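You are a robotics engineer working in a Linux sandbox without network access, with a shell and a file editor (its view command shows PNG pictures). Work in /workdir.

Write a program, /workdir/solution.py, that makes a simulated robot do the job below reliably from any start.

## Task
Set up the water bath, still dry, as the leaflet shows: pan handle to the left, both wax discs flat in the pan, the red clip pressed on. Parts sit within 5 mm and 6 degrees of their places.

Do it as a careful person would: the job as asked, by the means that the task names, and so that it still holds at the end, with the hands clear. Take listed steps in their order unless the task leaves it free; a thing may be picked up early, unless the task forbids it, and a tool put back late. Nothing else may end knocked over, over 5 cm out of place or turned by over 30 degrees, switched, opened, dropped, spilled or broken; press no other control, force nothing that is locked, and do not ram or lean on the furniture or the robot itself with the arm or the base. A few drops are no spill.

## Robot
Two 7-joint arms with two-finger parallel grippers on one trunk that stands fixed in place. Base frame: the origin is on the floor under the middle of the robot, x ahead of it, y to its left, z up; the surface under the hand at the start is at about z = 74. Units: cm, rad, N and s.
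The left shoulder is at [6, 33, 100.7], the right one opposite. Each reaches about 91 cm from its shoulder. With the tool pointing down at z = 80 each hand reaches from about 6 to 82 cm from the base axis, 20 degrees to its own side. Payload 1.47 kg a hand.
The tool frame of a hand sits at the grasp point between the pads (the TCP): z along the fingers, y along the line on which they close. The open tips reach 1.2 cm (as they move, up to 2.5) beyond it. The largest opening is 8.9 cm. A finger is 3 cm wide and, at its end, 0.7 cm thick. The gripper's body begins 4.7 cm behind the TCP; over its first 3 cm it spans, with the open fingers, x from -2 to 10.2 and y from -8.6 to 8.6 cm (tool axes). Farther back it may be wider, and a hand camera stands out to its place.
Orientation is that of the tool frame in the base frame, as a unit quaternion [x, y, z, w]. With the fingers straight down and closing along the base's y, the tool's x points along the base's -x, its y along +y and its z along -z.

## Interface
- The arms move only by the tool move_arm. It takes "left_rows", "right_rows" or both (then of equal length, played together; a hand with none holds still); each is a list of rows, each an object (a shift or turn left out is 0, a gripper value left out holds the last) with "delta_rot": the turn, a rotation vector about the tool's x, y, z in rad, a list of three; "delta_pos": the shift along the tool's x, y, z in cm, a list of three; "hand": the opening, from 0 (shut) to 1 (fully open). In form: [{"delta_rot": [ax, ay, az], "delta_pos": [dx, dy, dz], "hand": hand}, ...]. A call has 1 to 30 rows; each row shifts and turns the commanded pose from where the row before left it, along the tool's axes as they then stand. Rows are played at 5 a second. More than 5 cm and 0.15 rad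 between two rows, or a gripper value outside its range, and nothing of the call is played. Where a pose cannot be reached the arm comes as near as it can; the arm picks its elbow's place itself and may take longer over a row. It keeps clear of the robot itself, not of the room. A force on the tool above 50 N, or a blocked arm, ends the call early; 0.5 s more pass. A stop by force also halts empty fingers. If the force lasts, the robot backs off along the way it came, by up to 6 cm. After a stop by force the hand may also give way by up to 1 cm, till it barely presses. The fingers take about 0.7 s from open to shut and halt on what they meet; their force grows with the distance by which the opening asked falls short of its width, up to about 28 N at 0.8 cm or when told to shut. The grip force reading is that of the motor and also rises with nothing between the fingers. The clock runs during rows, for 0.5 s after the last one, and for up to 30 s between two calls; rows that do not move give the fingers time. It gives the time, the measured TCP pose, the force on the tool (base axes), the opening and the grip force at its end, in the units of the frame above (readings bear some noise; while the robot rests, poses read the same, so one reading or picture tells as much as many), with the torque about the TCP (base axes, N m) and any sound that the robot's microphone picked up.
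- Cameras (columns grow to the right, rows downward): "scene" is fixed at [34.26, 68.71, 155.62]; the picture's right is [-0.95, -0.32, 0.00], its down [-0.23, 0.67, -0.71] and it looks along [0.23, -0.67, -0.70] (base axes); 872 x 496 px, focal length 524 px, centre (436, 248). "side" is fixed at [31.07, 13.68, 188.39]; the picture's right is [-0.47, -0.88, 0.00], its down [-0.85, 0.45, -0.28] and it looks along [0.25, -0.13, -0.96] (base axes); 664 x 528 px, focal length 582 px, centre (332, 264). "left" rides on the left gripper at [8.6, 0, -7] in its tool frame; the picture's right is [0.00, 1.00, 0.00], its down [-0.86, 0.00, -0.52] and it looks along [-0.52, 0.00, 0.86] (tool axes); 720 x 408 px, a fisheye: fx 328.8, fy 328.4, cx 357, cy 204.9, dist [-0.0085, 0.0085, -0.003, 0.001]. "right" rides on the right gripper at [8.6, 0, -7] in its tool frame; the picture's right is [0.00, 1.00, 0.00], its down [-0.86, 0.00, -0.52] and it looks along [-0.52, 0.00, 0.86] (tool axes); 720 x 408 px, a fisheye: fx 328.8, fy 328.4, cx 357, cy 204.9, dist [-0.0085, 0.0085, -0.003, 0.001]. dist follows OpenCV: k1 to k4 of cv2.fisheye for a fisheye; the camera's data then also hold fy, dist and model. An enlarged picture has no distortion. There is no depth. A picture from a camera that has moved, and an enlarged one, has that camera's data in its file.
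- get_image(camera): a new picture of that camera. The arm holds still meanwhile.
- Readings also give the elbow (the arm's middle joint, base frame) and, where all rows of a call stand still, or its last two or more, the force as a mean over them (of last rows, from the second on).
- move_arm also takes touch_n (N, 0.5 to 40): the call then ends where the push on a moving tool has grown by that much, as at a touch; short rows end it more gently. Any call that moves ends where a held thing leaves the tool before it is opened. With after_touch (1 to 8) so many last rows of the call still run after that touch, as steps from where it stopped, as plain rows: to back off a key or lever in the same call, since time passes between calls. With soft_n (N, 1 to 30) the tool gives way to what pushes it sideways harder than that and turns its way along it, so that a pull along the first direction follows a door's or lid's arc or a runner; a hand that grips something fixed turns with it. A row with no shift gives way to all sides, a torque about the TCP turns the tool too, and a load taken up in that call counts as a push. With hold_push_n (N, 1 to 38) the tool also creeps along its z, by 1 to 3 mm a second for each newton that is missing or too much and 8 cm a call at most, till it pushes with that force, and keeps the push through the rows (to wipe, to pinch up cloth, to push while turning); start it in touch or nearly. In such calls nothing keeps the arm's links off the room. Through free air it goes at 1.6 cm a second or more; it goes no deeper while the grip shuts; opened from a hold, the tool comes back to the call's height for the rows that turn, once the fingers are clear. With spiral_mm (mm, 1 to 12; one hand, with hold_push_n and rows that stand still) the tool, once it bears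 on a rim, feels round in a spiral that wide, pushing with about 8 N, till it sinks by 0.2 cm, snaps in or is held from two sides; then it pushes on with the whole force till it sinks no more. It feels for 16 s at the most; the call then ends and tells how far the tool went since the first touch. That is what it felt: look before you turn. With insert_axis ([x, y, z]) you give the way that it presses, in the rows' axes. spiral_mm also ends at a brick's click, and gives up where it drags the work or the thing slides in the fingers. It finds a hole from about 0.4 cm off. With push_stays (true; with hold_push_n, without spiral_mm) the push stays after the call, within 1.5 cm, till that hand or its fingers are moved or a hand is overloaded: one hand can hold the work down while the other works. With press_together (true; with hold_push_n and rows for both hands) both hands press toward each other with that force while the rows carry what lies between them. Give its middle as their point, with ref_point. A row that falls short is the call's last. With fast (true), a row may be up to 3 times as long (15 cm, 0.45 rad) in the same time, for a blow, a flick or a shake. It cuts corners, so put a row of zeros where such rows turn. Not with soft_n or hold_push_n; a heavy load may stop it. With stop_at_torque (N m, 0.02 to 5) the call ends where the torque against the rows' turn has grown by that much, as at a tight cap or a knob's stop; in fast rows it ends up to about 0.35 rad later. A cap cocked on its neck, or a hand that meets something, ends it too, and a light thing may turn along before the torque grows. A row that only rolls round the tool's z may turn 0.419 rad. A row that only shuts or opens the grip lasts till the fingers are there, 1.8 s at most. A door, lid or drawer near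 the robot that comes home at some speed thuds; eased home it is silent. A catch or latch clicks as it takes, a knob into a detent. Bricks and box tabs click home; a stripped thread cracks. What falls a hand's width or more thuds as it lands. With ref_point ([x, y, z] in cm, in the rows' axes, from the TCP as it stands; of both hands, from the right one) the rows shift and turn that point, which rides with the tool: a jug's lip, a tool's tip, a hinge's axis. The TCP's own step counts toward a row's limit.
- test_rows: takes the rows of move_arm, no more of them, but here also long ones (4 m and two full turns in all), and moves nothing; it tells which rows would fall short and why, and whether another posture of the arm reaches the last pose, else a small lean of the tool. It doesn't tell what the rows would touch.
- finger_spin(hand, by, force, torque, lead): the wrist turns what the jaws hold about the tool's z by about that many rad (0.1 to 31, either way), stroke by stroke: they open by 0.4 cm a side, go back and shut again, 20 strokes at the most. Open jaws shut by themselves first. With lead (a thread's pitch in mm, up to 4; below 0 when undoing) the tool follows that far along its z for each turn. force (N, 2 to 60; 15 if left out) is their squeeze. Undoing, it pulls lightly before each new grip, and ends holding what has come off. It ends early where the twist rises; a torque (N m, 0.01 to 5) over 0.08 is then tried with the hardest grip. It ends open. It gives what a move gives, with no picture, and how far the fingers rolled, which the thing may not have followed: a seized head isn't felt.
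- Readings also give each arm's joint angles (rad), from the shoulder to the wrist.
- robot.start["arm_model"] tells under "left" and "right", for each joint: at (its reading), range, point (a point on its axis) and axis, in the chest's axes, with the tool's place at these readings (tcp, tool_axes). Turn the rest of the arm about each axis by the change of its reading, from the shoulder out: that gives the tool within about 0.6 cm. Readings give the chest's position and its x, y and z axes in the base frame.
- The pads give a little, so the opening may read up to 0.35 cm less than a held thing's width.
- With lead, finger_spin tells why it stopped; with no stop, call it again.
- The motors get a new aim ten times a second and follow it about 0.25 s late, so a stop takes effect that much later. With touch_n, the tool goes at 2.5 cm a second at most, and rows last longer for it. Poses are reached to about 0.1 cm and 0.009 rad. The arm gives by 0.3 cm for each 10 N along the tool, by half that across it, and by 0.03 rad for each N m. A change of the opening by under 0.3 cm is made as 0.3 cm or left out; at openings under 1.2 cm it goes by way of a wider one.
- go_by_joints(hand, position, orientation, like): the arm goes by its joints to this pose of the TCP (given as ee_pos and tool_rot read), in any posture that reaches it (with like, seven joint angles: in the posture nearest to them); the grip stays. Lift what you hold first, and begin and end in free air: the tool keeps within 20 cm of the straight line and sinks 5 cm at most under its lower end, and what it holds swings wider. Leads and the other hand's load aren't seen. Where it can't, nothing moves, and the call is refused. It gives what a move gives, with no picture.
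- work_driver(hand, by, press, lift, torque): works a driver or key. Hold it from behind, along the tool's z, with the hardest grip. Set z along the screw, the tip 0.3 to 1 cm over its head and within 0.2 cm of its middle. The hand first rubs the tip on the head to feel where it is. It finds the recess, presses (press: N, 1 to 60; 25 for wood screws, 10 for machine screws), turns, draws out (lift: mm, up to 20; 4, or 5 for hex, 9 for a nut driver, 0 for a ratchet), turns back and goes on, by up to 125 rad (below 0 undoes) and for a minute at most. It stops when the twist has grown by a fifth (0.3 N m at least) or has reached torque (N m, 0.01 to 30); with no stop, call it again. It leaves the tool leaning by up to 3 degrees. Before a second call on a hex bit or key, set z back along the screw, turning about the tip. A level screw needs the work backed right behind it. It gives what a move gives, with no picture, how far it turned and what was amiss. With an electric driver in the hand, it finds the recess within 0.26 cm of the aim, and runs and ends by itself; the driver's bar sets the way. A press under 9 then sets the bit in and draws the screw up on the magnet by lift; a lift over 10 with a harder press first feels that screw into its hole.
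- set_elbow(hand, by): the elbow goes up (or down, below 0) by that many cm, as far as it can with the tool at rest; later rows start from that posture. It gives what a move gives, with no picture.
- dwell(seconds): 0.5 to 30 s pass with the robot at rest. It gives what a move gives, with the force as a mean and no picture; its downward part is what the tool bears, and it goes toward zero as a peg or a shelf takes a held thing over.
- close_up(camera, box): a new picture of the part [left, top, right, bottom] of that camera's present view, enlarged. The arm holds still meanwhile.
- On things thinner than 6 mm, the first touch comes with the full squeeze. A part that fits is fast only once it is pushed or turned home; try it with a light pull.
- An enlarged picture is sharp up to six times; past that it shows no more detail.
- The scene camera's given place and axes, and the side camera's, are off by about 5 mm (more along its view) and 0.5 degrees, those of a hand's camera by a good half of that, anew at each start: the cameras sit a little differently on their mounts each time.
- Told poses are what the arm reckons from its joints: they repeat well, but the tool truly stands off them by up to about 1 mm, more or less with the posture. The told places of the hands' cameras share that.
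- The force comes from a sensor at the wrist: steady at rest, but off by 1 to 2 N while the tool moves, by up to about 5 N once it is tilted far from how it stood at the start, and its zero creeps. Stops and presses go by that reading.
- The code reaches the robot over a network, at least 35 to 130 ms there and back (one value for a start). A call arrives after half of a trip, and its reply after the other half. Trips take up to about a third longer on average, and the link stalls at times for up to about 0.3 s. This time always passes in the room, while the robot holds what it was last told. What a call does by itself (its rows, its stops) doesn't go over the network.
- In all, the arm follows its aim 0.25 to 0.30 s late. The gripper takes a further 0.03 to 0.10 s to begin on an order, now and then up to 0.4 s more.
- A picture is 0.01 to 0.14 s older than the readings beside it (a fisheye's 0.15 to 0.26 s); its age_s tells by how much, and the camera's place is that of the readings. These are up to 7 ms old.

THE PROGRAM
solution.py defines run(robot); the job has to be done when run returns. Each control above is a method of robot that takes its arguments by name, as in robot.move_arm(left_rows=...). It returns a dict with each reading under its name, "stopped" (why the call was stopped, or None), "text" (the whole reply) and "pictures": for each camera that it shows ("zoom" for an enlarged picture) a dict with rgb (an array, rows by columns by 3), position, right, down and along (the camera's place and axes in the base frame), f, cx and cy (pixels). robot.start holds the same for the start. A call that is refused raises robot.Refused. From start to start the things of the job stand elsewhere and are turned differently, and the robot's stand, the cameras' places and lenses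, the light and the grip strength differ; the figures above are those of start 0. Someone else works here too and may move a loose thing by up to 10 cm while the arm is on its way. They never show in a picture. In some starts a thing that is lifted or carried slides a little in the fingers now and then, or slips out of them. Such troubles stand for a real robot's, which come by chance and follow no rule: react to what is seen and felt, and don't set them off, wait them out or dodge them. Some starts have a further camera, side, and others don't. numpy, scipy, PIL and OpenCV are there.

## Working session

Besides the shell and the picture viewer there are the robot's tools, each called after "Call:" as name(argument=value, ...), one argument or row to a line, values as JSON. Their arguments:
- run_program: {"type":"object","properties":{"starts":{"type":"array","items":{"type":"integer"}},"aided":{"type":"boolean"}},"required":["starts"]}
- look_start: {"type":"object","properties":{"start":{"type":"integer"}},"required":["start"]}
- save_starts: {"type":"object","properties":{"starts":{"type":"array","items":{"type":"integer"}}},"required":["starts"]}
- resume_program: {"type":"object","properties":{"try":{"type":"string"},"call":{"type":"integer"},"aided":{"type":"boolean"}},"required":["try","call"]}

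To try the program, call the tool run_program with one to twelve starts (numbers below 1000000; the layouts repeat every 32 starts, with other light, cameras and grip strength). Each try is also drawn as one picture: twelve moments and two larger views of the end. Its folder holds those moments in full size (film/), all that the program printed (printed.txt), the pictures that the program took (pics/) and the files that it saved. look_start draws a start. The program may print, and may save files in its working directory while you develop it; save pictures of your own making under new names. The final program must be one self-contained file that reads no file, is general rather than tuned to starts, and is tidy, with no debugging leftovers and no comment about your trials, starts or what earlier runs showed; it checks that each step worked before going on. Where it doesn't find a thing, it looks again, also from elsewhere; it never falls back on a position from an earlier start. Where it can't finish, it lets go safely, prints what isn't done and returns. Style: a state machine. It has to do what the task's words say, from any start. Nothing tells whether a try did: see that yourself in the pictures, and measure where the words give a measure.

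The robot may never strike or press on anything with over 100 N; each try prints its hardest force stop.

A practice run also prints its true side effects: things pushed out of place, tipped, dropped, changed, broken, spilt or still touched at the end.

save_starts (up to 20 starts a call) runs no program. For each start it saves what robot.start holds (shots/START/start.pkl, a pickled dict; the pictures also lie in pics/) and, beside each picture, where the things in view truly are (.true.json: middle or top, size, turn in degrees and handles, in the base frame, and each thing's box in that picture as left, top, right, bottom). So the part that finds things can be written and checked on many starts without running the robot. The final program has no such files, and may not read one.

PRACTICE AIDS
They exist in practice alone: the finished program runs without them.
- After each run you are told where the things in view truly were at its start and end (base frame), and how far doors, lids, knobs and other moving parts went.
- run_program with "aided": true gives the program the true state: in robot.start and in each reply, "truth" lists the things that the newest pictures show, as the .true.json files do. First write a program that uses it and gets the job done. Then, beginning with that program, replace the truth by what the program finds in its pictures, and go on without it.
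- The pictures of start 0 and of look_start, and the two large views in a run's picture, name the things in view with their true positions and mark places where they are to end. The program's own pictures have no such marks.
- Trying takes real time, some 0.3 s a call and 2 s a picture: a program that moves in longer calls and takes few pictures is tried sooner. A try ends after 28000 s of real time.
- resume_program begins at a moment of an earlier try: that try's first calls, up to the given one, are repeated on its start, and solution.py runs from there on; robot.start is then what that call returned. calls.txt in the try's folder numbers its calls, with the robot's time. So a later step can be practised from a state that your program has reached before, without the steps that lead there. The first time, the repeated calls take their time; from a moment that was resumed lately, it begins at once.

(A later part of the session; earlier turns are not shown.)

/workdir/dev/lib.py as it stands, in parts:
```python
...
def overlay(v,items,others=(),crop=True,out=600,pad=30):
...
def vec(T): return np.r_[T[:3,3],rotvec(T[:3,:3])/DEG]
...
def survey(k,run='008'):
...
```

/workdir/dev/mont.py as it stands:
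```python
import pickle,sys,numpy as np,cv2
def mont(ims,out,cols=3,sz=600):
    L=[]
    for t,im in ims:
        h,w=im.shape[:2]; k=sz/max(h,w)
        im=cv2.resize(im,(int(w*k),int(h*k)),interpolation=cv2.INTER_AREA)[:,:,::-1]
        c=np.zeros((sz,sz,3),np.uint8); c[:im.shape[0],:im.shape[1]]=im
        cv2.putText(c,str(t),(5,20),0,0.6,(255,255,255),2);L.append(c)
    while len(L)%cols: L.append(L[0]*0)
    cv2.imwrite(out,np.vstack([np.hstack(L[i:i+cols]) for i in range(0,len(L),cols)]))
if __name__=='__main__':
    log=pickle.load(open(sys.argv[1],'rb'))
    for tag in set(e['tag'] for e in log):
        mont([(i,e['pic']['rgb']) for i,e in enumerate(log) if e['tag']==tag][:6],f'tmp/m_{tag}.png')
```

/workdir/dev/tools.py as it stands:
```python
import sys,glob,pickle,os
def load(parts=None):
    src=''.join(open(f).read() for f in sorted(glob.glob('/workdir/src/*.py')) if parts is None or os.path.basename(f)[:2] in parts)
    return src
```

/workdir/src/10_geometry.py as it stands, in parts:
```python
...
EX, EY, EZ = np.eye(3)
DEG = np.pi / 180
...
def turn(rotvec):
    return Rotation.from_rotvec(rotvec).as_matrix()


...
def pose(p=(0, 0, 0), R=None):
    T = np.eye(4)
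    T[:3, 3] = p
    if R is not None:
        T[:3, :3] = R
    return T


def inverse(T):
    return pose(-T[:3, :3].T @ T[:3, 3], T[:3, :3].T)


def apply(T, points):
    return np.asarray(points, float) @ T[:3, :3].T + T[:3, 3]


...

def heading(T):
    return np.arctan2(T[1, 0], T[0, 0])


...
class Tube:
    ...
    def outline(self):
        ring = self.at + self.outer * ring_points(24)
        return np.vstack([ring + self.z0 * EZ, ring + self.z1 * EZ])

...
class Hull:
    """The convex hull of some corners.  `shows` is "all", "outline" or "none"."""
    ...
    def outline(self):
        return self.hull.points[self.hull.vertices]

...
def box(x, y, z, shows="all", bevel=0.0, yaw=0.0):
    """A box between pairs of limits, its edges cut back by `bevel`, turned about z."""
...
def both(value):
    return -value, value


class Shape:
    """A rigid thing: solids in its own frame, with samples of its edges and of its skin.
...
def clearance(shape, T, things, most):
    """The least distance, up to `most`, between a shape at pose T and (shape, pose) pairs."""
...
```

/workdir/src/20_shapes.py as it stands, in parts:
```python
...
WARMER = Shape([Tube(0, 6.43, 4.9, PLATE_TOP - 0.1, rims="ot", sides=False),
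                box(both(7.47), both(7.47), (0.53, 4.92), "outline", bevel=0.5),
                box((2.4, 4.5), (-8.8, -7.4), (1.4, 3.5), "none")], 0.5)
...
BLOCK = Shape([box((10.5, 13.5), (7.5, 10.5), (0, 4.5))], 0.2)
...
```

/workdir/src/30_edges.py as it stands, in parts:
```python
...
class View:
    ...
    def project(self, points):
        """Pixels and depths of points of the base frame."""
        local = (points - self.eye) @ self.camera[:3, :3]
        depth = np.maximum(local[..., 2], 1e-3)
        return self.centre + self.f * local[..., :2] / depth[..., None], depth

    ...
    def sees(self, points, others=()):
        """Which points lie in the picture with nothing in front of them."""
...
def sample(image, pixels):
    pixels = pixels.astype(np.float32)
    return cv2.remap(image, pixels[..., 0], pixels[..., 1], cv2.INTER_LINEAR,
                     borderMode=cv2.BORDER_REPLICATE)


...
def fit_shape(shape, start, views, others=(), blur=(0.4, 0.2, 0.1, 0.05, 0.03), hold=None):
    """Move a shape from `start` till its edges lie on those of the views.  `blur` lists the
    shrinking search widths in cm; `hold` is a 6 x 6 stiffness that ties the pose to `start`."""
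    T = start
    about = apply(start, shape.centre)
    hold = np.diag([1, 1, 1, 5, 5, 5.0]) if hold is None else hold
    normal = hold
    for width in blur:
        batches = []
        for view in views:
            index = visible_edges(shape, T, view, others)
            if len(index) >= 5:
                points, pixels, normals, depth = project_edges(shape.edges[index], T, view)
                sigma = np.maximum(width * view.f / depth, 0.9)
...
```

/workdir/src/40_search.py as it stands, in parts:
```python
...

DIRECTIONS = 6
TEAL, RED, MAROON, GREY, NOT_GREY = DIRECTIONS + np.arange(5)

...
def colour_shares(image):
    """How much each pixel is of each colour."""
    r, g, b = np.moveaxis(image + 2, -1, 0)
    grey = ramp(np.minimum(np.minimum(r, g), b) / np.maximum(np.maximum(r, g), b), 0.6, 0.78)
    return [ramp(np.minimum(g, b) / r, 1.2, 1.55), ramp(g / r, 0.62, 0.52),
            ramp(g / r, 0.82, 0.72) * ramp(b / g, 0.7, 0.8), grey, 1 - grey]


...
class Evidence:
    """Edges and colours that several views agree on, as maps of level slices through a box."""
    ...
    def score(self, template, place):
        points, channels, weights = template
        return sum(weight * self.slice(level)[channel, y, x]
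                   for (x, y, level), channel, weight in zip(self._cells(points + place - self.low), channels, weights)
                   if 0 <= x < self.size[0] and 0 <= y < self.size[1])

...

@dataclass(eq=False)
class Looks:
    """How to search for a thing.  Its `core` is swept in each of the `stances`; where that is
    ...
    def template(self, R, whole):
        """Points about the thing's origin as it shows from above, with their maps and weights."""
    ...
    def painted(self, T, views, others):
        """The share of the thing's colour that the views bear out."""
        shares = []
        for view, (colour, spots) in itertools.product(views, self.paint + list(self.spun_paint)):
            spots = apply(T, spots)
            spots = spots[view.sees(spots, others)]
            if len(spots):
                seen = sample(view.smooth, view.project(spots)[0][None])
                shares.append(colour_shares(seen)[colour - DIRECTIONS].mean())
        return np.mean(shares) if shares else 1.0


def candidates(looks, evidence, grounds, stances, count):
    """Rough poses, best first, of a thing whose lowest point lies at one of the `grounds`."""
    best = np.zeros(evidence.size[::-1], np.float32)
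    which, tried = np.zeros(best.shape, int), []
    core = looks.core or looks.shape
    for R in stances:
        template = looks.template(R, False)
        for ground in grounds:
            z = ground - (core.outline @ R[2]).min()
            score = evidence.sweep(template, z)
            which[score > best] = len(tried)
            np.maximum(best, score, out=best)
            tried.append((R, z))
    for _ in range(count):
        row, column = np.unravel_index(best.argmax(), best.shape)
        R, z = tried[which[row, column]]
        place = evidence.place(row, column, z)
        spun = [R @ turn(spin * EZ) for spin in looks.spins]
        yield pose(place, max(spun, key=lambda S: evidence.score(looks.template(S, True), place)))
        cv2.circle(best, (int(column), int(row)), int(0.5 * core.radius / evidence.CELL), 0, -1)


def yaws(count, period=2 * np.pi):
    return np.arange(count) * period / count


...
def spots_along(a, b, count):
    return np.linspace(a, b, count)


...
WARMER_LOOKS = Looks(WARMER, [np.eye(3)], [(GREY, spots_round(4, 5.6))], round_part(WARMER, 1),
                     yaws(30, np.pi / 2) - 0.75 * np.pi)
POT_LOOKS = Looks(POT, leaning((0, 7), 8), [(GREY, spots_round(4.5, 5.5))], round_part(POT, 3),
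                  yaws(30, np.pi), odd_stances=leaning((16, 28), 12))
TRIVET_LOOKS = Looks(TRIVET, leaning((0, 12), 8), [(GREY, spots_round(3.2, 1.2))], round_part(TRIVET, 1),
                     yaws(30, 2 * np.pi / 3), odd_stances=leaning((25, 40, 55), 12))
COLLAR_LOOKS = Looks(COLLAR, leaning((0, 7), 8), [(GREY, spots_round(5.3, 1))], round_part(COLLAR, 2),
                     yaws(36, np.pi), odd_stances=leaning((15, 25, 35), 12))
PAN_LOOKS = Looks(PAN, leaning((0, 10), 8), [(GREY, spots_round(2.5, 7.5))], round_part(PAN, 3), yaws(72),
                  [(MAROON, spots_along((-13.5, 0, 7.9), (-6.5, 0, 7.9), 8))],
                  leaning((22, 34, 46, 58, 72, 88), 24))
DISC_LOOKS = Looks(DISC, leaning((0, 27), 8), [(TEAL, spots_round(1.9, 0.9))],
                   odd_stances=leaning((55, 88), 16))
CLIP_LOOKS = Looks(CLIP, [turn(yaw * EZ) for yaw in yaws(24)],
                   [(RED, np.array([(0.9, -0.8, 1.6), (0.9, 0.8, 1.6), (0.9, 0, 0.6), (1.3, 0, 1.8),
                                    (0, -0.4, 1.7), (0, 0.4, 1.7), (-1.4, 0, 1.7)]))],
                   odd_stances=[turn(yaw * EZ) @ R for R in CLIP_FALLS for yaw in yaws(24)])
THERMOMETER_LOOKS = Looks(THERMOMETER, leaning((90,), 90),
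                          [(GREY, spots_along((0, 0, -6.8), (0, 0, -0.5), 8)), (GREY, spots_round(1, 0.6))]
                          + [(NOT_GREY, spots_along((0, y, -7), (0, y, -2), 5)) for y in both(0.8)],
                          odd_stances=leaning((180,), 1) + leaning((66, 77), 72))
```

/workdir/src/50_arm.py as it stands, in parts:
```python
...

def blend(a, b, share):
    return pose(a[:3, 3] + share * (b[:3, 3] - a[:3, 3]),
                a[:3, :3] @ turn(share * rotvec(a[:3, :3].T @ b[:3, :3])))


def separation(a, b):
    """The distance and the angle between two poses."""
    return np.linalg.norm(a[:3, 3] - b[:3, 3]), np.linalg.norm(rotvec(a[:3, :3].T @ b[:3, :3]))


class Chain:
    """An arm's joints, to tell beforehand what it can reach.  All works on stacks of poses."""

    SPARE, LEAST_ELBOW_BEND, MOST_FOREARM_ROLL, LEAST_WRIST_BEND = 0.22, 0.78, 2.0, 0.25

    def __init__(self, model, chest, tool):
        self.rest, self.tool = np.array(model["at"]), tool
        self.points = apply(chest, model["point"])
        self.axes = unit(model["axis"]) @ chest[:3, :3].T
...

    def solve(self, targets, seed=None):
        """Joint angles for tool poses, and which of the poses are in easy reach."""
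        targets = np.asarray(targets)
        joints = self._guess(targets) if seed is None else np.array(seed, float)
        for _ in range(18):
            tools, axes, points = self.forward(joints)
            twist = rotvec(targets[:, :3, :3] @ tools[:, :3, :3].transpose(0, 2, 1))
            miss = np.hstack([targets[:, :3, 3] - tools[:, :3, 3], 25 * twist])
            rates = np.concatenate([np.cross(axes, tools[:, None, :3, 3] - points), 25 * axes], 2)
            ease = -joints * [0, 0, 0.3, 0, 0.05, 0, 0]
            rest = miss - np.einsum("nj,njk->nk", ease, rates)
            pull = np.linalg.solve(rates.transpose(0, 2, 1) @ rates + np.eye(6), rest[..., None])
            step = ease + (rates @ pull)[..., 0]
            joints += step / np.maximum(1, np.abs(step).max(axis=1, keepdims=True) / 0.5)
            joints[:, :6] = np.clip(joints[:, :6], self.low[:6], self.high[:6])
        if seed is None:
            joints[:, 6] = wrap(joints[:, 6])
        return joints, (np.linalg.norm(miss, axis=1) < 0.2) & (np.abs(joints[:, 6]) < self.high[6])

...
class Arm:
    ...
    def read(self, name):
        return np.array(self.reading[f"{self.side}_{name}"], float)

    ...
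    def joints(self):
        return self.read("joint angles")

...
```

View /workdir/tmp/a.png

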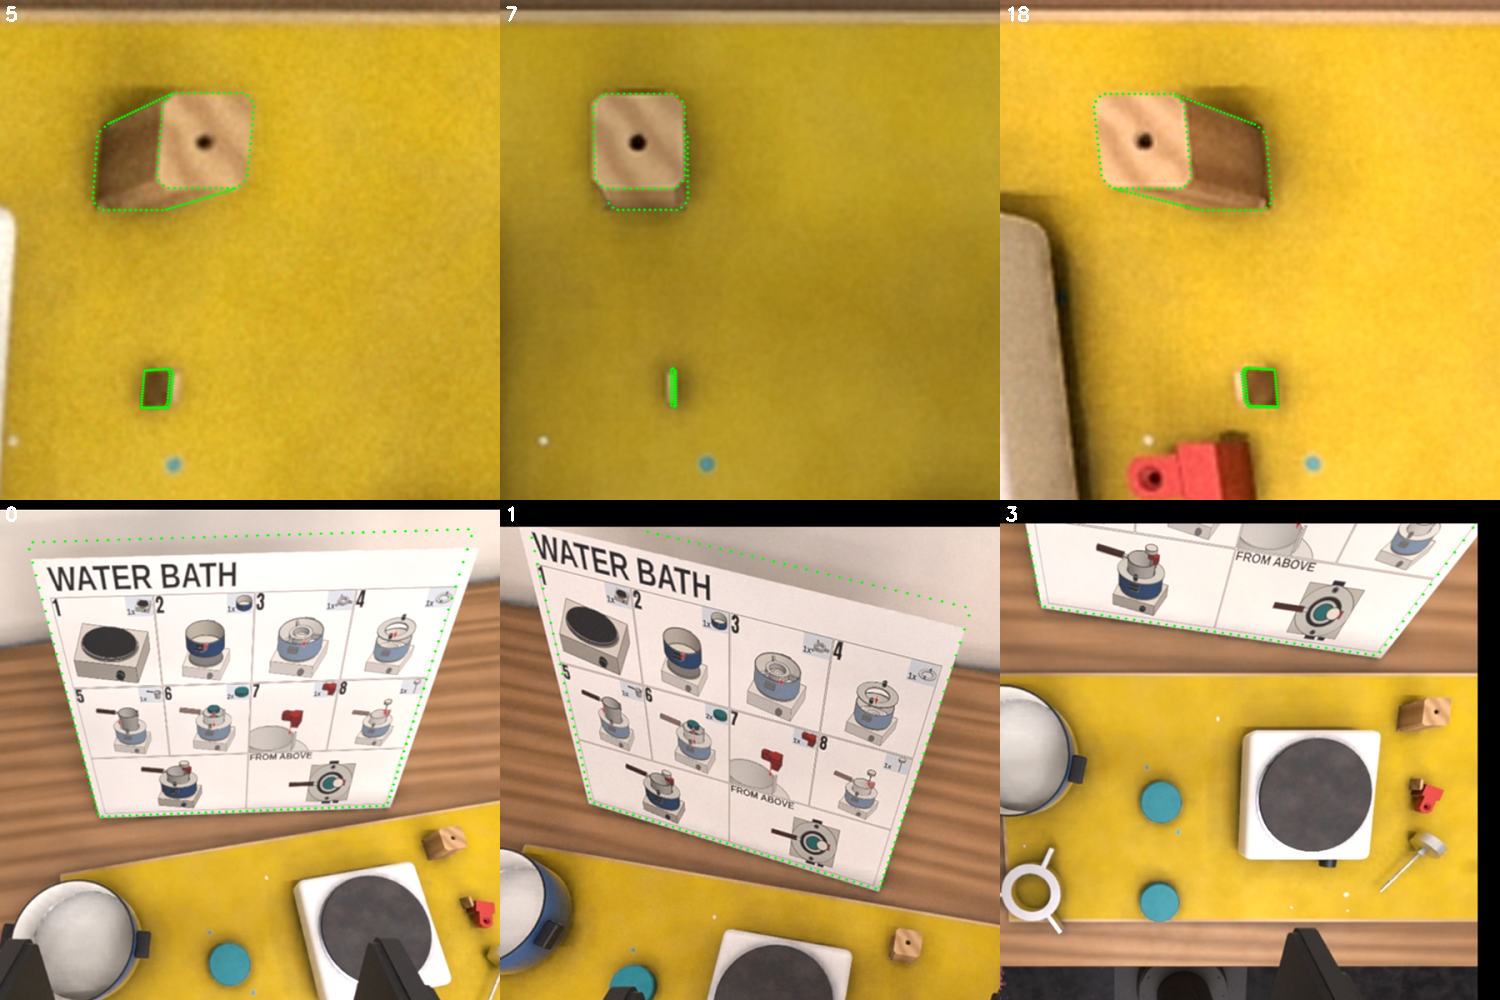

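```bash
cd /workdir; python3 - <<'E'
s=open('src/20_shapes.py').read()
a=s.index('BLOCK = '); b=s.index('POT = ')
s=s[:a]+'''BLOCK = Shape([box((11.8, 14.8), (7.7, 10.7), (0, 4.6))], 0.2)
PEG = Shape([box((14.05, 14.35), (0.5, 1.9), (0, 1.9))], 0.1)


def leaflet_shape(half_width, height=26.5):
    """The leaning leaflet; its origin is the middle of its front lower edge."""
    depth = 0.71 * height
    face = [(x, y, z) for x in both(half_width) for y, z in ((0, 0), (depth, height))]
    return Shape([Hull(face + [(x, depth + 1, 0) for x in both(half_width)], "outline")], 1.0)


LEAFLET = leaflet_shape(21)

'''+s[b:]
open('src/20_shapes.py','w').write(s)
s=open('src/40_search.py').read()
s=s.replace('''        shares = []
        for view, (colour, spots) in itertools.product(views, self.paint + list(self.spun_paint)):
            spots = apply(T, spots)
            spots = spots[view.sees(spots, others)]
            if len(spots):
                seen = sample(view.smooth, view.project(spots)[0][None])
                shares.append(colour_shares(seen)[colour - DIRECTIONS].mean())
        return np.mean(shares) if shares else 1.0
''','''        share = 1.0
        for colour, spots in self.paint + list(self.spun_paint):
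            spots = apply(T, spots)
            seen = np.vstack([sample(view.smooth, view.project(spots)[0][None])[0, view.sees(spots, others)]
                              for view in views])
            if len(seen) and colour != NOT_GREY:
                share = min(share, colour_shares(seen)[colour - DIRECTIONS].mean())
        return share
''')
s=s.replace('''        yield pose(place, max(spun, key=lambda S: evidence.score(looks.template(S, True), place)))
''','''        if len(spun) > 1:
            R = max(spun, key=lambda S: evidence.score(looks.template(S, True), place))
        yield pose(place, R)
''')
s=s.replace('''POT_LOOKS = ''','''LEAFLET_LOOKS = Looks(LEAFLET, [turn(yaw * DEG * EZ) for yaw in range(-120, -59, 2)],
                      [(GREY, spots_along((-20, 0.7, 1), (20, 0.7, 1), 9)),
                       (NOT_GREY, spots_along((-20, -1, 0), (20, -1, 0), 9))]
                      + [(NOT_GREY, spots_along((x, 0, 0), (x, 3.5, 5), 3)) for x in both(22)],
                      leaflet_shape(21, 7))
POT_LOOKS = ''')
s=s.replace('''def yaws(count''','''def overlaps(shape, T, others):
    """Whether a shape at pose T would share its room with another thing."""
    return any(separation(T, place)[0] < 0.8 for other, place in others if other is shape) \\
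        or clearance(shape, T, others, 0) < -0.6


def search(looks, views, evidence, grounds, others, hold=None):
    """The best fit of a thing in some views, or None."""
    best, best_worth = None, LEAST_WORTH
    for stances in (looks.stances, looks.odd_stances):
        for T in candidates(looks, evidence, grounds, stances, 4) if stances else ():
            fit = fit_shape(looks.shape, T, views, others, (0.35, 0.25, 0.15, 0.1), hold)
            worth = fit.score * np.sqrt(looks.painted(fit.pose, views, others))
            if worth > best_worth and fit.count > 30 and not overlaps(looks.shape, fit.pose, others):
                best, best_worth = fit, worth
        if best_worth > SURE_WORTH:
            break
    return best


def yaws(count''')
s=s.replace("DIRECTIONS = 6\n","LEAST_WORTH, SURE_WORTH = 0.46, 0.56\nDIRECTIONS = 6\n")
open('src/40_search.py','w').write(s)
s=open('src/30_edges.py').read()
s=s.replace('''@dataclass
class Fit:''','''FREE = np.diag([1, 1, 1, 5, 5, 5.0])
LEVEL = np.diag([1, 1, 1, 1e8, 1e8, 5.0])
SLIDING = np.diag([1, 1, 1e6, 1e8, 1e8, 5.0])


@dataclass
class Fit:''')
s=s.replace("hold = np.diag([1, 1, 1, 5, 5, 5.0]) if hold is None else hold","hold = FREE if hold is None else hold")
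open('src/30_edges.py','w').write(s)
s=open('src/50_arm.py').read()
a=s.index('def blend'); b=s.index('class Chain')
blk=s[a:b]; s=s[:a]+s[b:]
s=s.replace('def solve(self, targets, seed=None):','def solve(self, targets, seed=None, slack=0.2):').replace("(np.linalg.norm(miss, axis=1) < 0.2) & (np.abs(joints[:, 6]) < self.high[6])","(np.linalg.norm(miss, axis=1) < slack) & (np.abs(joints[:, 6]) < self.high[6] + slack / 10)")
open('src/50_arm.py','w').write(s)
s=open('src/10_geometry.py').read()
s=s.replace('def heading(T):',blk+'def heading(T):')
open('src/10_geometry.py','w').write(s)
E
cat > dev/t6.py <<'E'
from lib import *
L=[('enamel pot',POT_LOOKS),('trivet',TRIVET_LOOKS),('steam collar',COLLAR_LOOKS),('melting pan',PAN_LOOKS),('wax disc',DISC_LOOKS),('wax disc',DISC_LOOKS),('thermometer clip',CLIP_LOOKS),('dial thermometer',THERMOMETER_LOOKS)]
ims=[];W0={}
for k in map(int,sys.argv[1:]):
    V,_,tr=survey(k); t0=time.time()
    ev=Evidence(V,(36,-62,72),(100,62,88))
    W=search(WARMER_LOOKS,V,ev,np.arange(77,83.1,.8),[]).pose; W=pose(W[:3,3],turn(heading(W)*EZ)); z=W[2,3]; oth=[(WARMER,W),(BLOCK,W)]
    lf=search(LEAFLET_LOOKS,V,ev,[z-1.3],[],SLIDING); out=[f'leaf {lf.score:.2f} {vec(inverse(W)@lf.pose)[[0,1,5]].round(0)}' if lf else 'NOLEAF']
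    if lf: oth.append((LEAFLET,lf.pose))
    for sh in(BLOCK,PEG): out.append(str((inverse(W)@fit_shape(sh,W,V,blur=(.2,.1,.05),hold=np.diag([1,1,1e6,1e8,1e8,1e8])).pose)[:2,3].round(2)))
    P=[]
    for n,lk in L:
        f=search(lk,V,ev,(z,z-1.3),oth)
        if not f: out.append(n+' NONE'); P.append(None); continue
        c=(lk.shape.outline.min(0)+lk.shape.outline.max(0))/2; e=min(np.linalg.norm(apply(f.pose@pose(R=turn(EZ*a*120*DEG)),c)-t['centre']) for t in tr[n] for a in range(3))
        out.append(f"{n.split()[-1][:4]} {f.score:.2f}/{lk.painted(f.pose,V,oth):.1f}"+(f' ERR{e:.1f}' if e>.45 else '')); oth.append((lk.shape,f.pose)); P.append(f.pose)
    W0[k]=(W,lf.pose if lf else None,P)
    print(k,f'{time.time()-t0:.1f}s',' '.join(out))
pickle.dump(W0,open('tmp/worlds.pkl','wb'))
E
python3 dev/t6.py 0 1 2 3 4 5 6 7 8 9 10 11
```

```text
0 6.0s leaf 0.62 [-11.  20.  -8.] [0.14 0.34] [0.27 0.34] pot 0.80/1.0 triv 0.68/1.0 coll 0.80/1.0 pan 0.70/1.0 disc 0.87/1.0 disc 0.83/1.0 clip 0.68/1.0 ther 0.77/0.7
1 5.9s leaf 0.83 [ 2. 19.  2.] [0.27 0.3 ] [0.32 0.33] pot 0.84/1.0 triv 0.74/1.0 coll 0.78/1.0 pan 0.66/1.0 disc 0.85/1.0 disc 0.84/1.0 clip 0.73/1.0 ther 0.83/0.8
2 5.5s leaf 0.89 [-7. 21.  9.] [0.27 0.28] [0.29 0.29] pot 0.81/1.0 triv 0.79/1.0 coll 0.78/1.0 pan 0.62/1.0 disc 0.84/1.0 disc 0.80/1.0 clip 0.69/1.0 ther 0.78/0.6
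3 5.9s leaf 0.77 [ 2. 19. -5.] [0.18 0.22] [0.25 0.3 ] pot 0.80/1.0 triv 0.75/1.0 coll 0.84/1.0 pan 0.64/0.9 disc 0.80/1.0 disc 0.78/1.0 clip 0.63/1.0 ther 0.79/0.9
4 7.9s NOLEAF [0.17 0.19] [0.28 0.26] pot 0.77/1.0 triv 0.77/1.0 coll 0.74/1.0 pan 0.61/1.0 disc 0.72/1.0 disc 0.68/1.0 clip 0.62/1.0 ther 0.61/0.7
5 6.2s leaf 0.80 [ 2. 21.  6.] [0.23 0.27] [0.3  0.32] pot 0.77/1.0 triv 0.66/1.0 coll 0.81/1.0 pan 0.71/1.0 disc 0.90/1.0 disc 0.84/1.0 clip 0.72/1.0 ther 0.74/0.7
6 5.9s NOLEAF [0.23 0.34] [0.33 0.35] pot 0.80/1.0 triv 0.74/1.0 coll 0.76/1.0 pan 0.66/0.9 disc 0.83/1.0 disc 0.82/1.0 clip 0.68/1.0 ther 0.76/0.6
7 6.4s NOLEAF [0.16 0.34] [0.33 0.37] pot 0.71/1.0 triv 0.71/1.0 coll 0.80/1.0 pan 0.67/1.0 disc 0.78/1.0 disc 0.68/1.0 clip 0.69/1.0 ther 0.70/0.7
8 6.7s leaf 0.80 [ 8. 21.  4.] [0.21 0.25] [0.3  0.28] pot 0.87/1.0 triv 0.87/1.0 coll 0.82/1.0 pan 0.72/1.0 disc 0.90/1.0 disc 0.83/1.0 clip 0.79/1.0 ther 0.82/0.8
9 7.1s leaf 0.78 [ 4. 20.  2.] [0.14 0.26] [-0.5  -0.15] pot 0.81/1.0 triv 0.69/1.0 coll 0.79/1.0 pan 0.70/1.0 disc 0.84/1.0 disc 0.79/1.0 clip 0.74/1.0 ther 0.74/0.7
10 11.1s NOLEAF [0.23 0.28] [0.31 0.31] pot 0.82/1.0 triv 0.75/1.0 coll 0.80/1.0 pan 0.70/1.0 disc 0.91/1.0 disc 0.86/1.0 clip 0.76/1.0 ther 0.76/0.6
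11 6.6s NOLEAF [0.26 0.27] [0.33 0.27] pot 0.84/1.0 triv 0.73/1.0 coll 0.77/1.0 pan 0.71/1.0 disc 0.88/1.0 disc 0.86/1.0 clip 0.75/1.0 ther 0.81/0.8
```

```bash
cd /workdir; sed -i 's/^BLOCK = .*/BLOCK = Shape([box((12, 15), (8, 11), (0, 4.6))], 0.2)/; s/^PEG = .*/PEG = Shape([box((14.35, 14.65), (0.8, 2.2), (0, 1.9))], 0.1)/' src/20_shapes.py; cat > dev/t8.py <<'E'
from lib import *
WS=pickle.load(open('tmp/worlds.pkl','rb')); ims=[]
for k in(4,6,7):
    V,L,tr=survey(k); W=WS[k][0]; z=W[2,3]; lk=LEAFLET_LOOKS
    ev=Evidence(V,(36,-62,72),(100,62,88))
    for i,T in enumerate(candidates(lk,ev,[z-1.3],lk.stances,3)):
        f=fit_shape(lk.shape,T,V,[],(.35,.25,.15,.1),SLIDING); print(k,vec(inverse(W)@T)[[0,1,5]],vec(inverse(W)@f.pose)[[0,1,5]],f.score,lk.painted(f.pose,V,[]))
        if i==0: ims.append((k,overlay(L[0],[(LEAFLET,f.pose)])))
mont(ims,'tmp/a.png',sz=500)
E
python3 dev/t8.py
```

```text
4 [-0.432 15.148 -0.106] [-0.524 14.803  0.088] 0.5544342414224676 0.037037037
4 [-12.682  15.171  -0.106] [-12.813  15.02   -1.732] 0.3546654127703794 0.058936756
4 [10.818 15.127 -0.106] [11.471 14.815  0.089] 0.44898129929702985 0.051620603
6 [ 1.894 15.18  -9.991] [ 1.808 15.208 -8.818] 0.1839924008463172 0.0
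6 [14.144 14.932  0.009] [14.008 15.419  0.016] 0.6027827412794605 0.0
6 [-6.855  9.179  0.009] [-6.912  9.032 -0.485] 0.3674123760470465 0.00019655733
7 [ 8.408 14.97   0.32 ] [ 8.552 15.244  0.236] 0.5216964644811506 0.0
7 [-2.342 14.91   0.32 ] [-2.214 15.205  0.351] 0.4394252856611621 0.0
7 [19.158 15.03   0.32 ] [19.373 15.295  0.208] 0.46282433975228665 0.0
```

View /workdir/tmp/a.png

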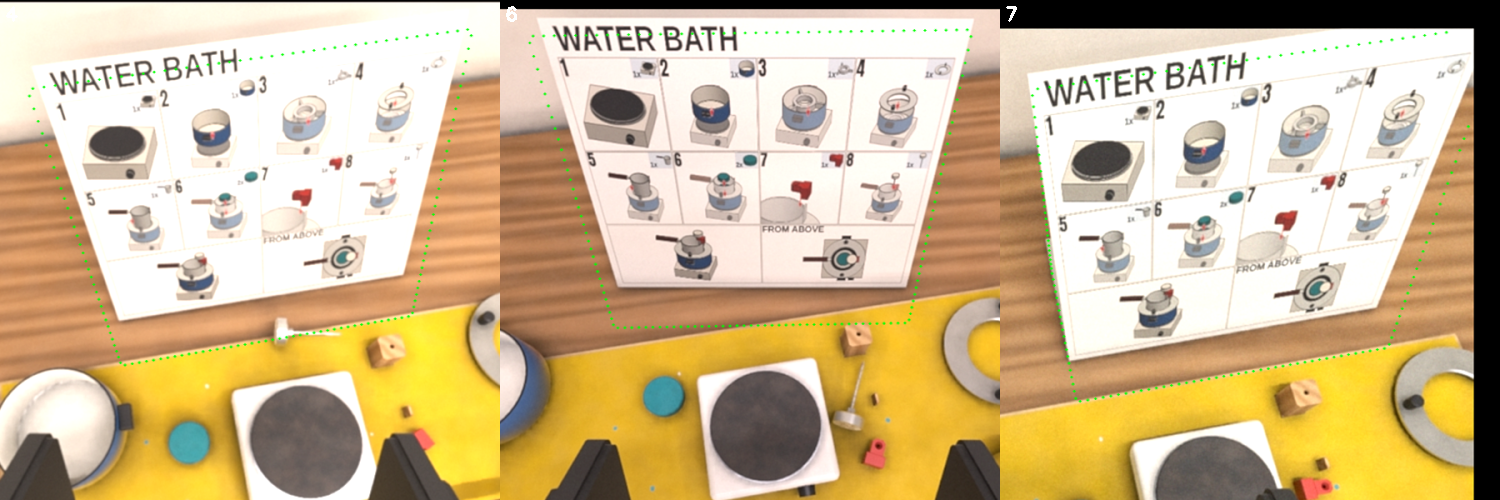

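```bash
cd /workdir; ls; wc -l src/* dev/*; cat src/00_head.py src/10_geometry.py
```

```text
dev
pics
runs
shots
solution.py
src
start0
tmp
   16 src/00_head.py
  290 src/10_geometry.py
  113 src/20_shapes.py
  176 src/30_edges.py
  232 src/40_search.py
  161 src/50_arm.py
   60 dev/ba.py
   14 dev/ba0.py
   12 dev/ba1.py
   93 dev/base.py
    6 dev/build.py
   32 dev/lib.py
   85 dev/models0.py
   14 dev/mont.py
   26 dev/ortho.py
   14 dev/rec.py
   16 dev/t1.py
   18 dev/t2.py
   12 dev/t3.py
   16 dev/t4.py
   14 dev/t5.py
   19 dev/t6.py
   24 dev/t7.py
    9 dev/t8.py
    4 dev/tools.py
   26 dev/x_survey.py
 1502 total
"""Set up the water bath as its leaflet shows it.

The parts are found by fitting edge models to close-ups of the hand cameras.  Grasps and
places are chosen against a collision and reach model, and a state machine puts the parts
on in the leaflet's order, checking each one.  Units: cm, N, rad.
"""
import itertools
from dataclasses import dataclass, field
from functools import cached_property, lru_cache

import cv2
import numpy as np
from scipy import ndimage
from scipy.spatial import ConvexHull
from scipy.spatial.transform import Rotation


# ---------------------------------------------------------------------------------------------
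# Poses and solids
# ---------------------------------------------------------------------------------------------

EX, EY, EZ = np.eye(3)
DEG = np.pi / 180


def unit(v):
    v = np.asarray(v, float)
    return v / np.maximum(np.linalg.norm(v, axis=-1, keepdims=True), 1e-12)


def wrap(angle, period=2 * np.pi):
    return (angle + period / 2) % period - period / 2


def turn(rotvec):
    return Rotation.from_rotvec(rotvec).as_matrix()


def rotvec(R):
    return Rotation.from_matrix(R).as_rotvec()


def turn_onto(a, b):
    """The smallest rotation that takes direction a to direction b."""
    axis = np.cross(a, b)
    if np.linalg.norm(axis) < 1e-9:
        axis = np.cross(a, EX if abs(a[0]) < 0.9 else EY)
    return turn(unit(axis) * angle_between(a, b))


def angle_between(a, b):
    return np.arccos(np.clip(np.sum(unit(a) * unit(b), axis=-1), -1, 1))


def pose(p=(0, 0, 0), R=None):
    T = np.eye(4)
    T[:3, 3] = p
    if R is not None:
        T[:3, :3] = R
    return T


def inverse(T):
    return pose(-T[:3, :3].T @ T[:3, 3], T[:3, :3].T)


def apply(T, points):
    return np.asarray(points, float) @ T[:3, :3].T + T[:3, 3]


def shifted(T, shift):
    return pose(T[:3, 3] + shift, T[:3, :3])


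def nudged(T, step, about):
    """T shifted by step[:3] and turned by step[3:] about a point."""
    R = turn(step[3:])
    return pose(about + step[:3] + R @ (T[:3, 3] - about), R @ T[:3, :3])


def blend(a, b, share):
    return pose(a[:3, 3] + share * (b[:3, 3] - a[:3, 3]),
                a[:3, :3] @ turn(share * rotvec(a[:3, :3].T @ b[:3, :3])))


def separation(a, b):
    """The distance and the angle between two poses."""
    return np.linalg.norm(a[:3, 3] - b[:3, 3]), np.linalg.norm(rotvec(a[:3, :3].T @ b[:3, :3]))


def heading(T):
    return np.arctan2(T[1, 0], T[0, 0])


def tilt(T):
    return angle_between(T[:3, 2], EZ)


def ring_points(count):
    a = np.arange(count) * 2 * np.pi / count
    return np.stack([np.cos(a), np.sin(a), 0 * a], axis=1)


def edge_rows(points, tangent, face_a, face_b, crease):
    """Edge samples as rows: point, tangent, the normals of both faces, and whether the edge
    shows where it is no outline."""
    columns = [np.broadcast_to(c, np.shape(points)) for c in (points, tangent, face_a, face_b)]
    return np.hstack(columns + [np.full((len(points), 1), float(crease))])


def line_points(a, b, spacing):
    count = max(1, int(np.linalg.norm(b - a) / spacing + 0.37))
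    return a + np.outer((np.arange(count) + 0.5) / count, b - a)


class Tube:
    """A hollow or full cylinder along z.  `rims` names the circles that show as edges: outer
    (o) or inner (i), top (t) or bottom (b)."""

    def __init__(self, inner, outer, z0, z1, at=(0, 0), rims="ot ob it ib", sides=True):
        self.inner, self.outer, self.z0, self.z1 = inner, outer, z0, z1
        self.at = np.array([at[0], at[1], 0.0])
        self.rims, self.sides = rims.split(), sides

    def edges(self, spacing):
        rows = []
        for rim in self.rims:
            radius, side = (self.outer, 1) if rim[0] == "o" else (self.inner, -1)
            z, face = (self.z1, EZ) if rim[1] == "t" else (self.z0, -EZ)
            if radius > 0:
                out = ring_points(max(12, int(2 * np.pi * radius / spacing + 0.37)))
                rows.append(edge_rows(self.at + radius * out + z * EZ, np.cross(EZ, out),
                                      face, side * out, True))
        if self.sides:
            half = turn(EZ * np.pi / 64)
            for out in ring_points(64):
                foot = self.at + self.outer * out
                line = line_points(foot + self.z0 * EZ, foot + self.z1 * EZ, spacing)
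                rows.append(edge_rows(line, EZ, half @ out, half.T @ out, False))
        return rows

    def distance(self, points):
        r = np.hypot(points[..., 0] - self.at[0], points[..., 1] - self.at[1])
        dr = np.maximum(r - self.outer, self.inner - r) if self.inner else r - self.outer
        dz = np.maximum(points[..., 2] - self.z1, self.z0 - points[..., 2])
        return np.hypot(np.maximum(dr, 0), np.maximum(dz, 0)) + np.minimum(np.maximum(dr, dz), 0)

    def blocks(self, points, eye, grow):
        """Which of the lines from the points to the eye pass through the solid."""
        start, way = points - self.at, eye - points
        dz = np.where(np.abs(way[:, 2]) < 1e-9, 1e-9, way[:, 2])
        ta, tb = (self.z0 - grow - start[:, 2]) / dz, (self.z1 + grow - start[:, 2]) / dz
        a = np.sum(way[:, :2] ** 2, axis=1) + 1e-12
        mid = -np.sum(way[:, :2] * start[:, :2], axis=1) / a
        miss = np.sum((start[:, :2] + mid[:, None] * way[:, :2]) ** 2, axis=1)
        half = np.sqrt(np.maximum((self.outer + grow) ** 2 - miss, 0) / a)
        near = np.maximum(np.maximum(np.minimum(ta, tb), mid - half), 0)
        far = np.minimum(np.minimum(np.maximum(ta, tb), mid + half), 1)
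        if not self.inner:
            return near < far
        half = np.sqrt(np.maximum((self.inner - grow) ** 2 - miss, 0) / a)
        return (near < far) & ((near < mid - half) | (far > mid + half))

    def outline(self):
        ring = self.at + self.outer * ring_points(24)
        return np.vstack([ring + self.z0 * EZ, ring + self.z1 * EZ])

    def skin(self, spacing):
        spacing = min(spacing, 0.8)
        levels = np.linspace(self.z0, self.z1, int((self.z1 - self.z0) / spacing) + 2)
        radii = np.linspace(self.inner, self.outer, int((self.outer - self.inner) / spacing) + 2)
        circles = [(self.outer, z) for z in levels]
        circles += [(r, z) for r in radii[:-1] for z in (self.z0, self.z1)]
        return np.vstack([self.at + r * ring_points(int(2 * np.pi * r / spacing) + 4) + z * EZ
                          for r, z in circles])


class Hull:
    """The convex hull of some corners.  `shows` is "all", "outline" or "none"."""

    def __init__(self, corners, shows="all"):
        self.hull = ConvexHull(np.asarray(corners, float))
        self.planes = np.unique(np.round(self.hull.equations, 6), axis=0)
        self.shows = shows

    def _lines(self):
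        hull = self.hull
        for i, (triangle, neighbours) in enumerate(zip(hull.simplices, hull.neighbors)):
            for k, j in enumerate(neighbours):
                na, nb = hull.equations[i, :3], hull.equations[j, :3]
                if i < j and na @ nb < 0.9999:
                    ends = sorted(np.delete(triangle, k))
                    yield ends, na, nb

    def edges(self, spacing):
        rows = []
        if self.shows != "none":
            for ends, na, nb in sorted(self._lines(), key=lambda line: line[0]):
                a, b = self.hull.points[ends]
                if np.linalg.norm(b - a) > spacing / 2:
                    rows.append(edge_rows(line_points(a, b, spacing), unit(b - a), na, nb,
                                          self.shows == "all" and na @ nb < 0.6))
        return rows

    def distance(self, points):
        return np.max(points @ self.planes[:, :3].T + self.planes[:, 3], axis=-1)

    def blocks(self, points, eye, grow):
        height = points @ self.planes[:, :3].T + self.planes[:, 3] - grow
        rate = (eye - points) @ self.planes[:, :3].T
        t = -height / np.where(np.abs(rate) < 1e-9, 1e-9, rate)
        leaving = rate > -1e-9
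        near = np.maximum(np.where(leaving, 0, t).max(axis=1), 0)
        far = np.minimum(np.where(leaving, t, 1).min(axis=1), 1)
        return near < far

    def outline(self):
        return self.hull.points[self.hull.vertices]

    def skin(self, spacing):
        points = [self.outline()]
        points += [line_points(*self.hull.points[ends], spacing) for ends, _, _ in self._lines()]
        for a, b, c in self.hull.points[self.hull.simplices]:
            n = int(np.sqrt(np.linalg.norm(np.cross(b - a, c - a))) / spacing) + 1
            points += [[a + (b - a) * i / n + (c - a) * j / n]
                       for i in range(1, n) for j in range(1, n - i + 1)]
        return np.vstack(points)


def box_corners(x, y, z):
    return np.array(list(itertools.product(x, y, z)), float)


def box(x, y, z, shows="all", bevel=0.0, yaw=0.0):
    """A box between pairs of limits, its edges cut back by `bevel`, turned about z."""
    if bevel:
        limits = np.sort([x, y, z], axis=1)
        inset = limits + [bevel, -bevel]
        corners = np.vstack([box_corners(*[limits[k] if k == axis else inset[k] for k in range(3)])
                             for axis in range(3)])
    else:
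        corners = box_corners(x, y, z)
    return Hull(corners @ turn(EZ * yaw).T, shows)


def prism(outline, z0, z1, shows="all"):
    return Hull([(x, y, z) for x, y in outline for z in (z0, z1)], shows)


def both(value):
    return -value, value


class Shape:
    """A rigid thing: solids in its own frame, with samples of its edges and of its skin.
    `marks` add edges but no matter."""

    def __init__(self, solids, spacing=0.4, marks=()):
        self.solids, self.spacing, self.marks = list(solids), spacing, list(marks)
        outlines = [solid.outline() for solid in self.solids]
        self.bounds = [(o.min(axis=0), o.max(axis=0)) for o in outlines]
        self.outline = np.vstack(outlines)
        self.centre = (self.outline.min(axis=0) + self.outline.max(axis=0)) / 2
        self.radius = np.linalg.norm(self.outline - self.centre, axis=1).max()

    @cached_property
    def edges(self):
        return np.vstack([rows for solid in self.solids + self.marks
                          for rows in solid.edges(self.spacing)])

    @cached_property
    def skin(self):
        return np.vstack([solid.skin(np.clip(np.linalg.norm(high - low) / 12, 0.4, 2.5))
                          for solid, (low, high) in zip(self.solids, self.bounds)])

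    def gap_to(self, points, most):
        """The least distance from the points to the shape, up to `most`."""
        points = points[np.sum((points - self.centre) ** 2, axis=1) < (self.radius + most) ** 2]
        for solid, (low, high) in zip(self.solids, self.bounds):
            near = points[np.all((points > low - abs(most)) & (points < high + abs(most)), axis=1)]
            if len(near):
                most = min(most, solid.distance(near).min())
        return most

    def blocks(self, points, eye, grow):
        way = eye - points
        along = np.sum((self.centre - points) * way, axis=1) / np.sum(way ** 2, axis=1)
        nearest = points + np.clip(along, 0, 1)[:, None] * way
        near = np.linalg.norm(nearest - self.centre, axis=1) < self.radius + grow
        hidden = np.zeros(len(points), bool)
        if near.any():
            hidden[near] = np.any([s.blocks(points[near], eye, grow) for s in self.solids], axis=0)
        return hidden


def clearance(shape, T, things, most):
    """The least distance, up to `most`, between a shape at pose T and (shape, pose) pairs."""
    centre, least = apply(T, shape.centre), most
    for other, place in things:
        if np.linalg.norm(apply(place, other.centre) - centre) < shape.radius + other.radius + least:
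            relative = inverse(place) @ T
            gap = other.gap_to(apply(relative, shape.skin), max(least, 1.0))
            if gap < 1.0 and other.radius < 20:
                gap = shape.gap_to(apply(inverse(relative), other.skin), gap)
            least = min(least, gap)
    return least
```

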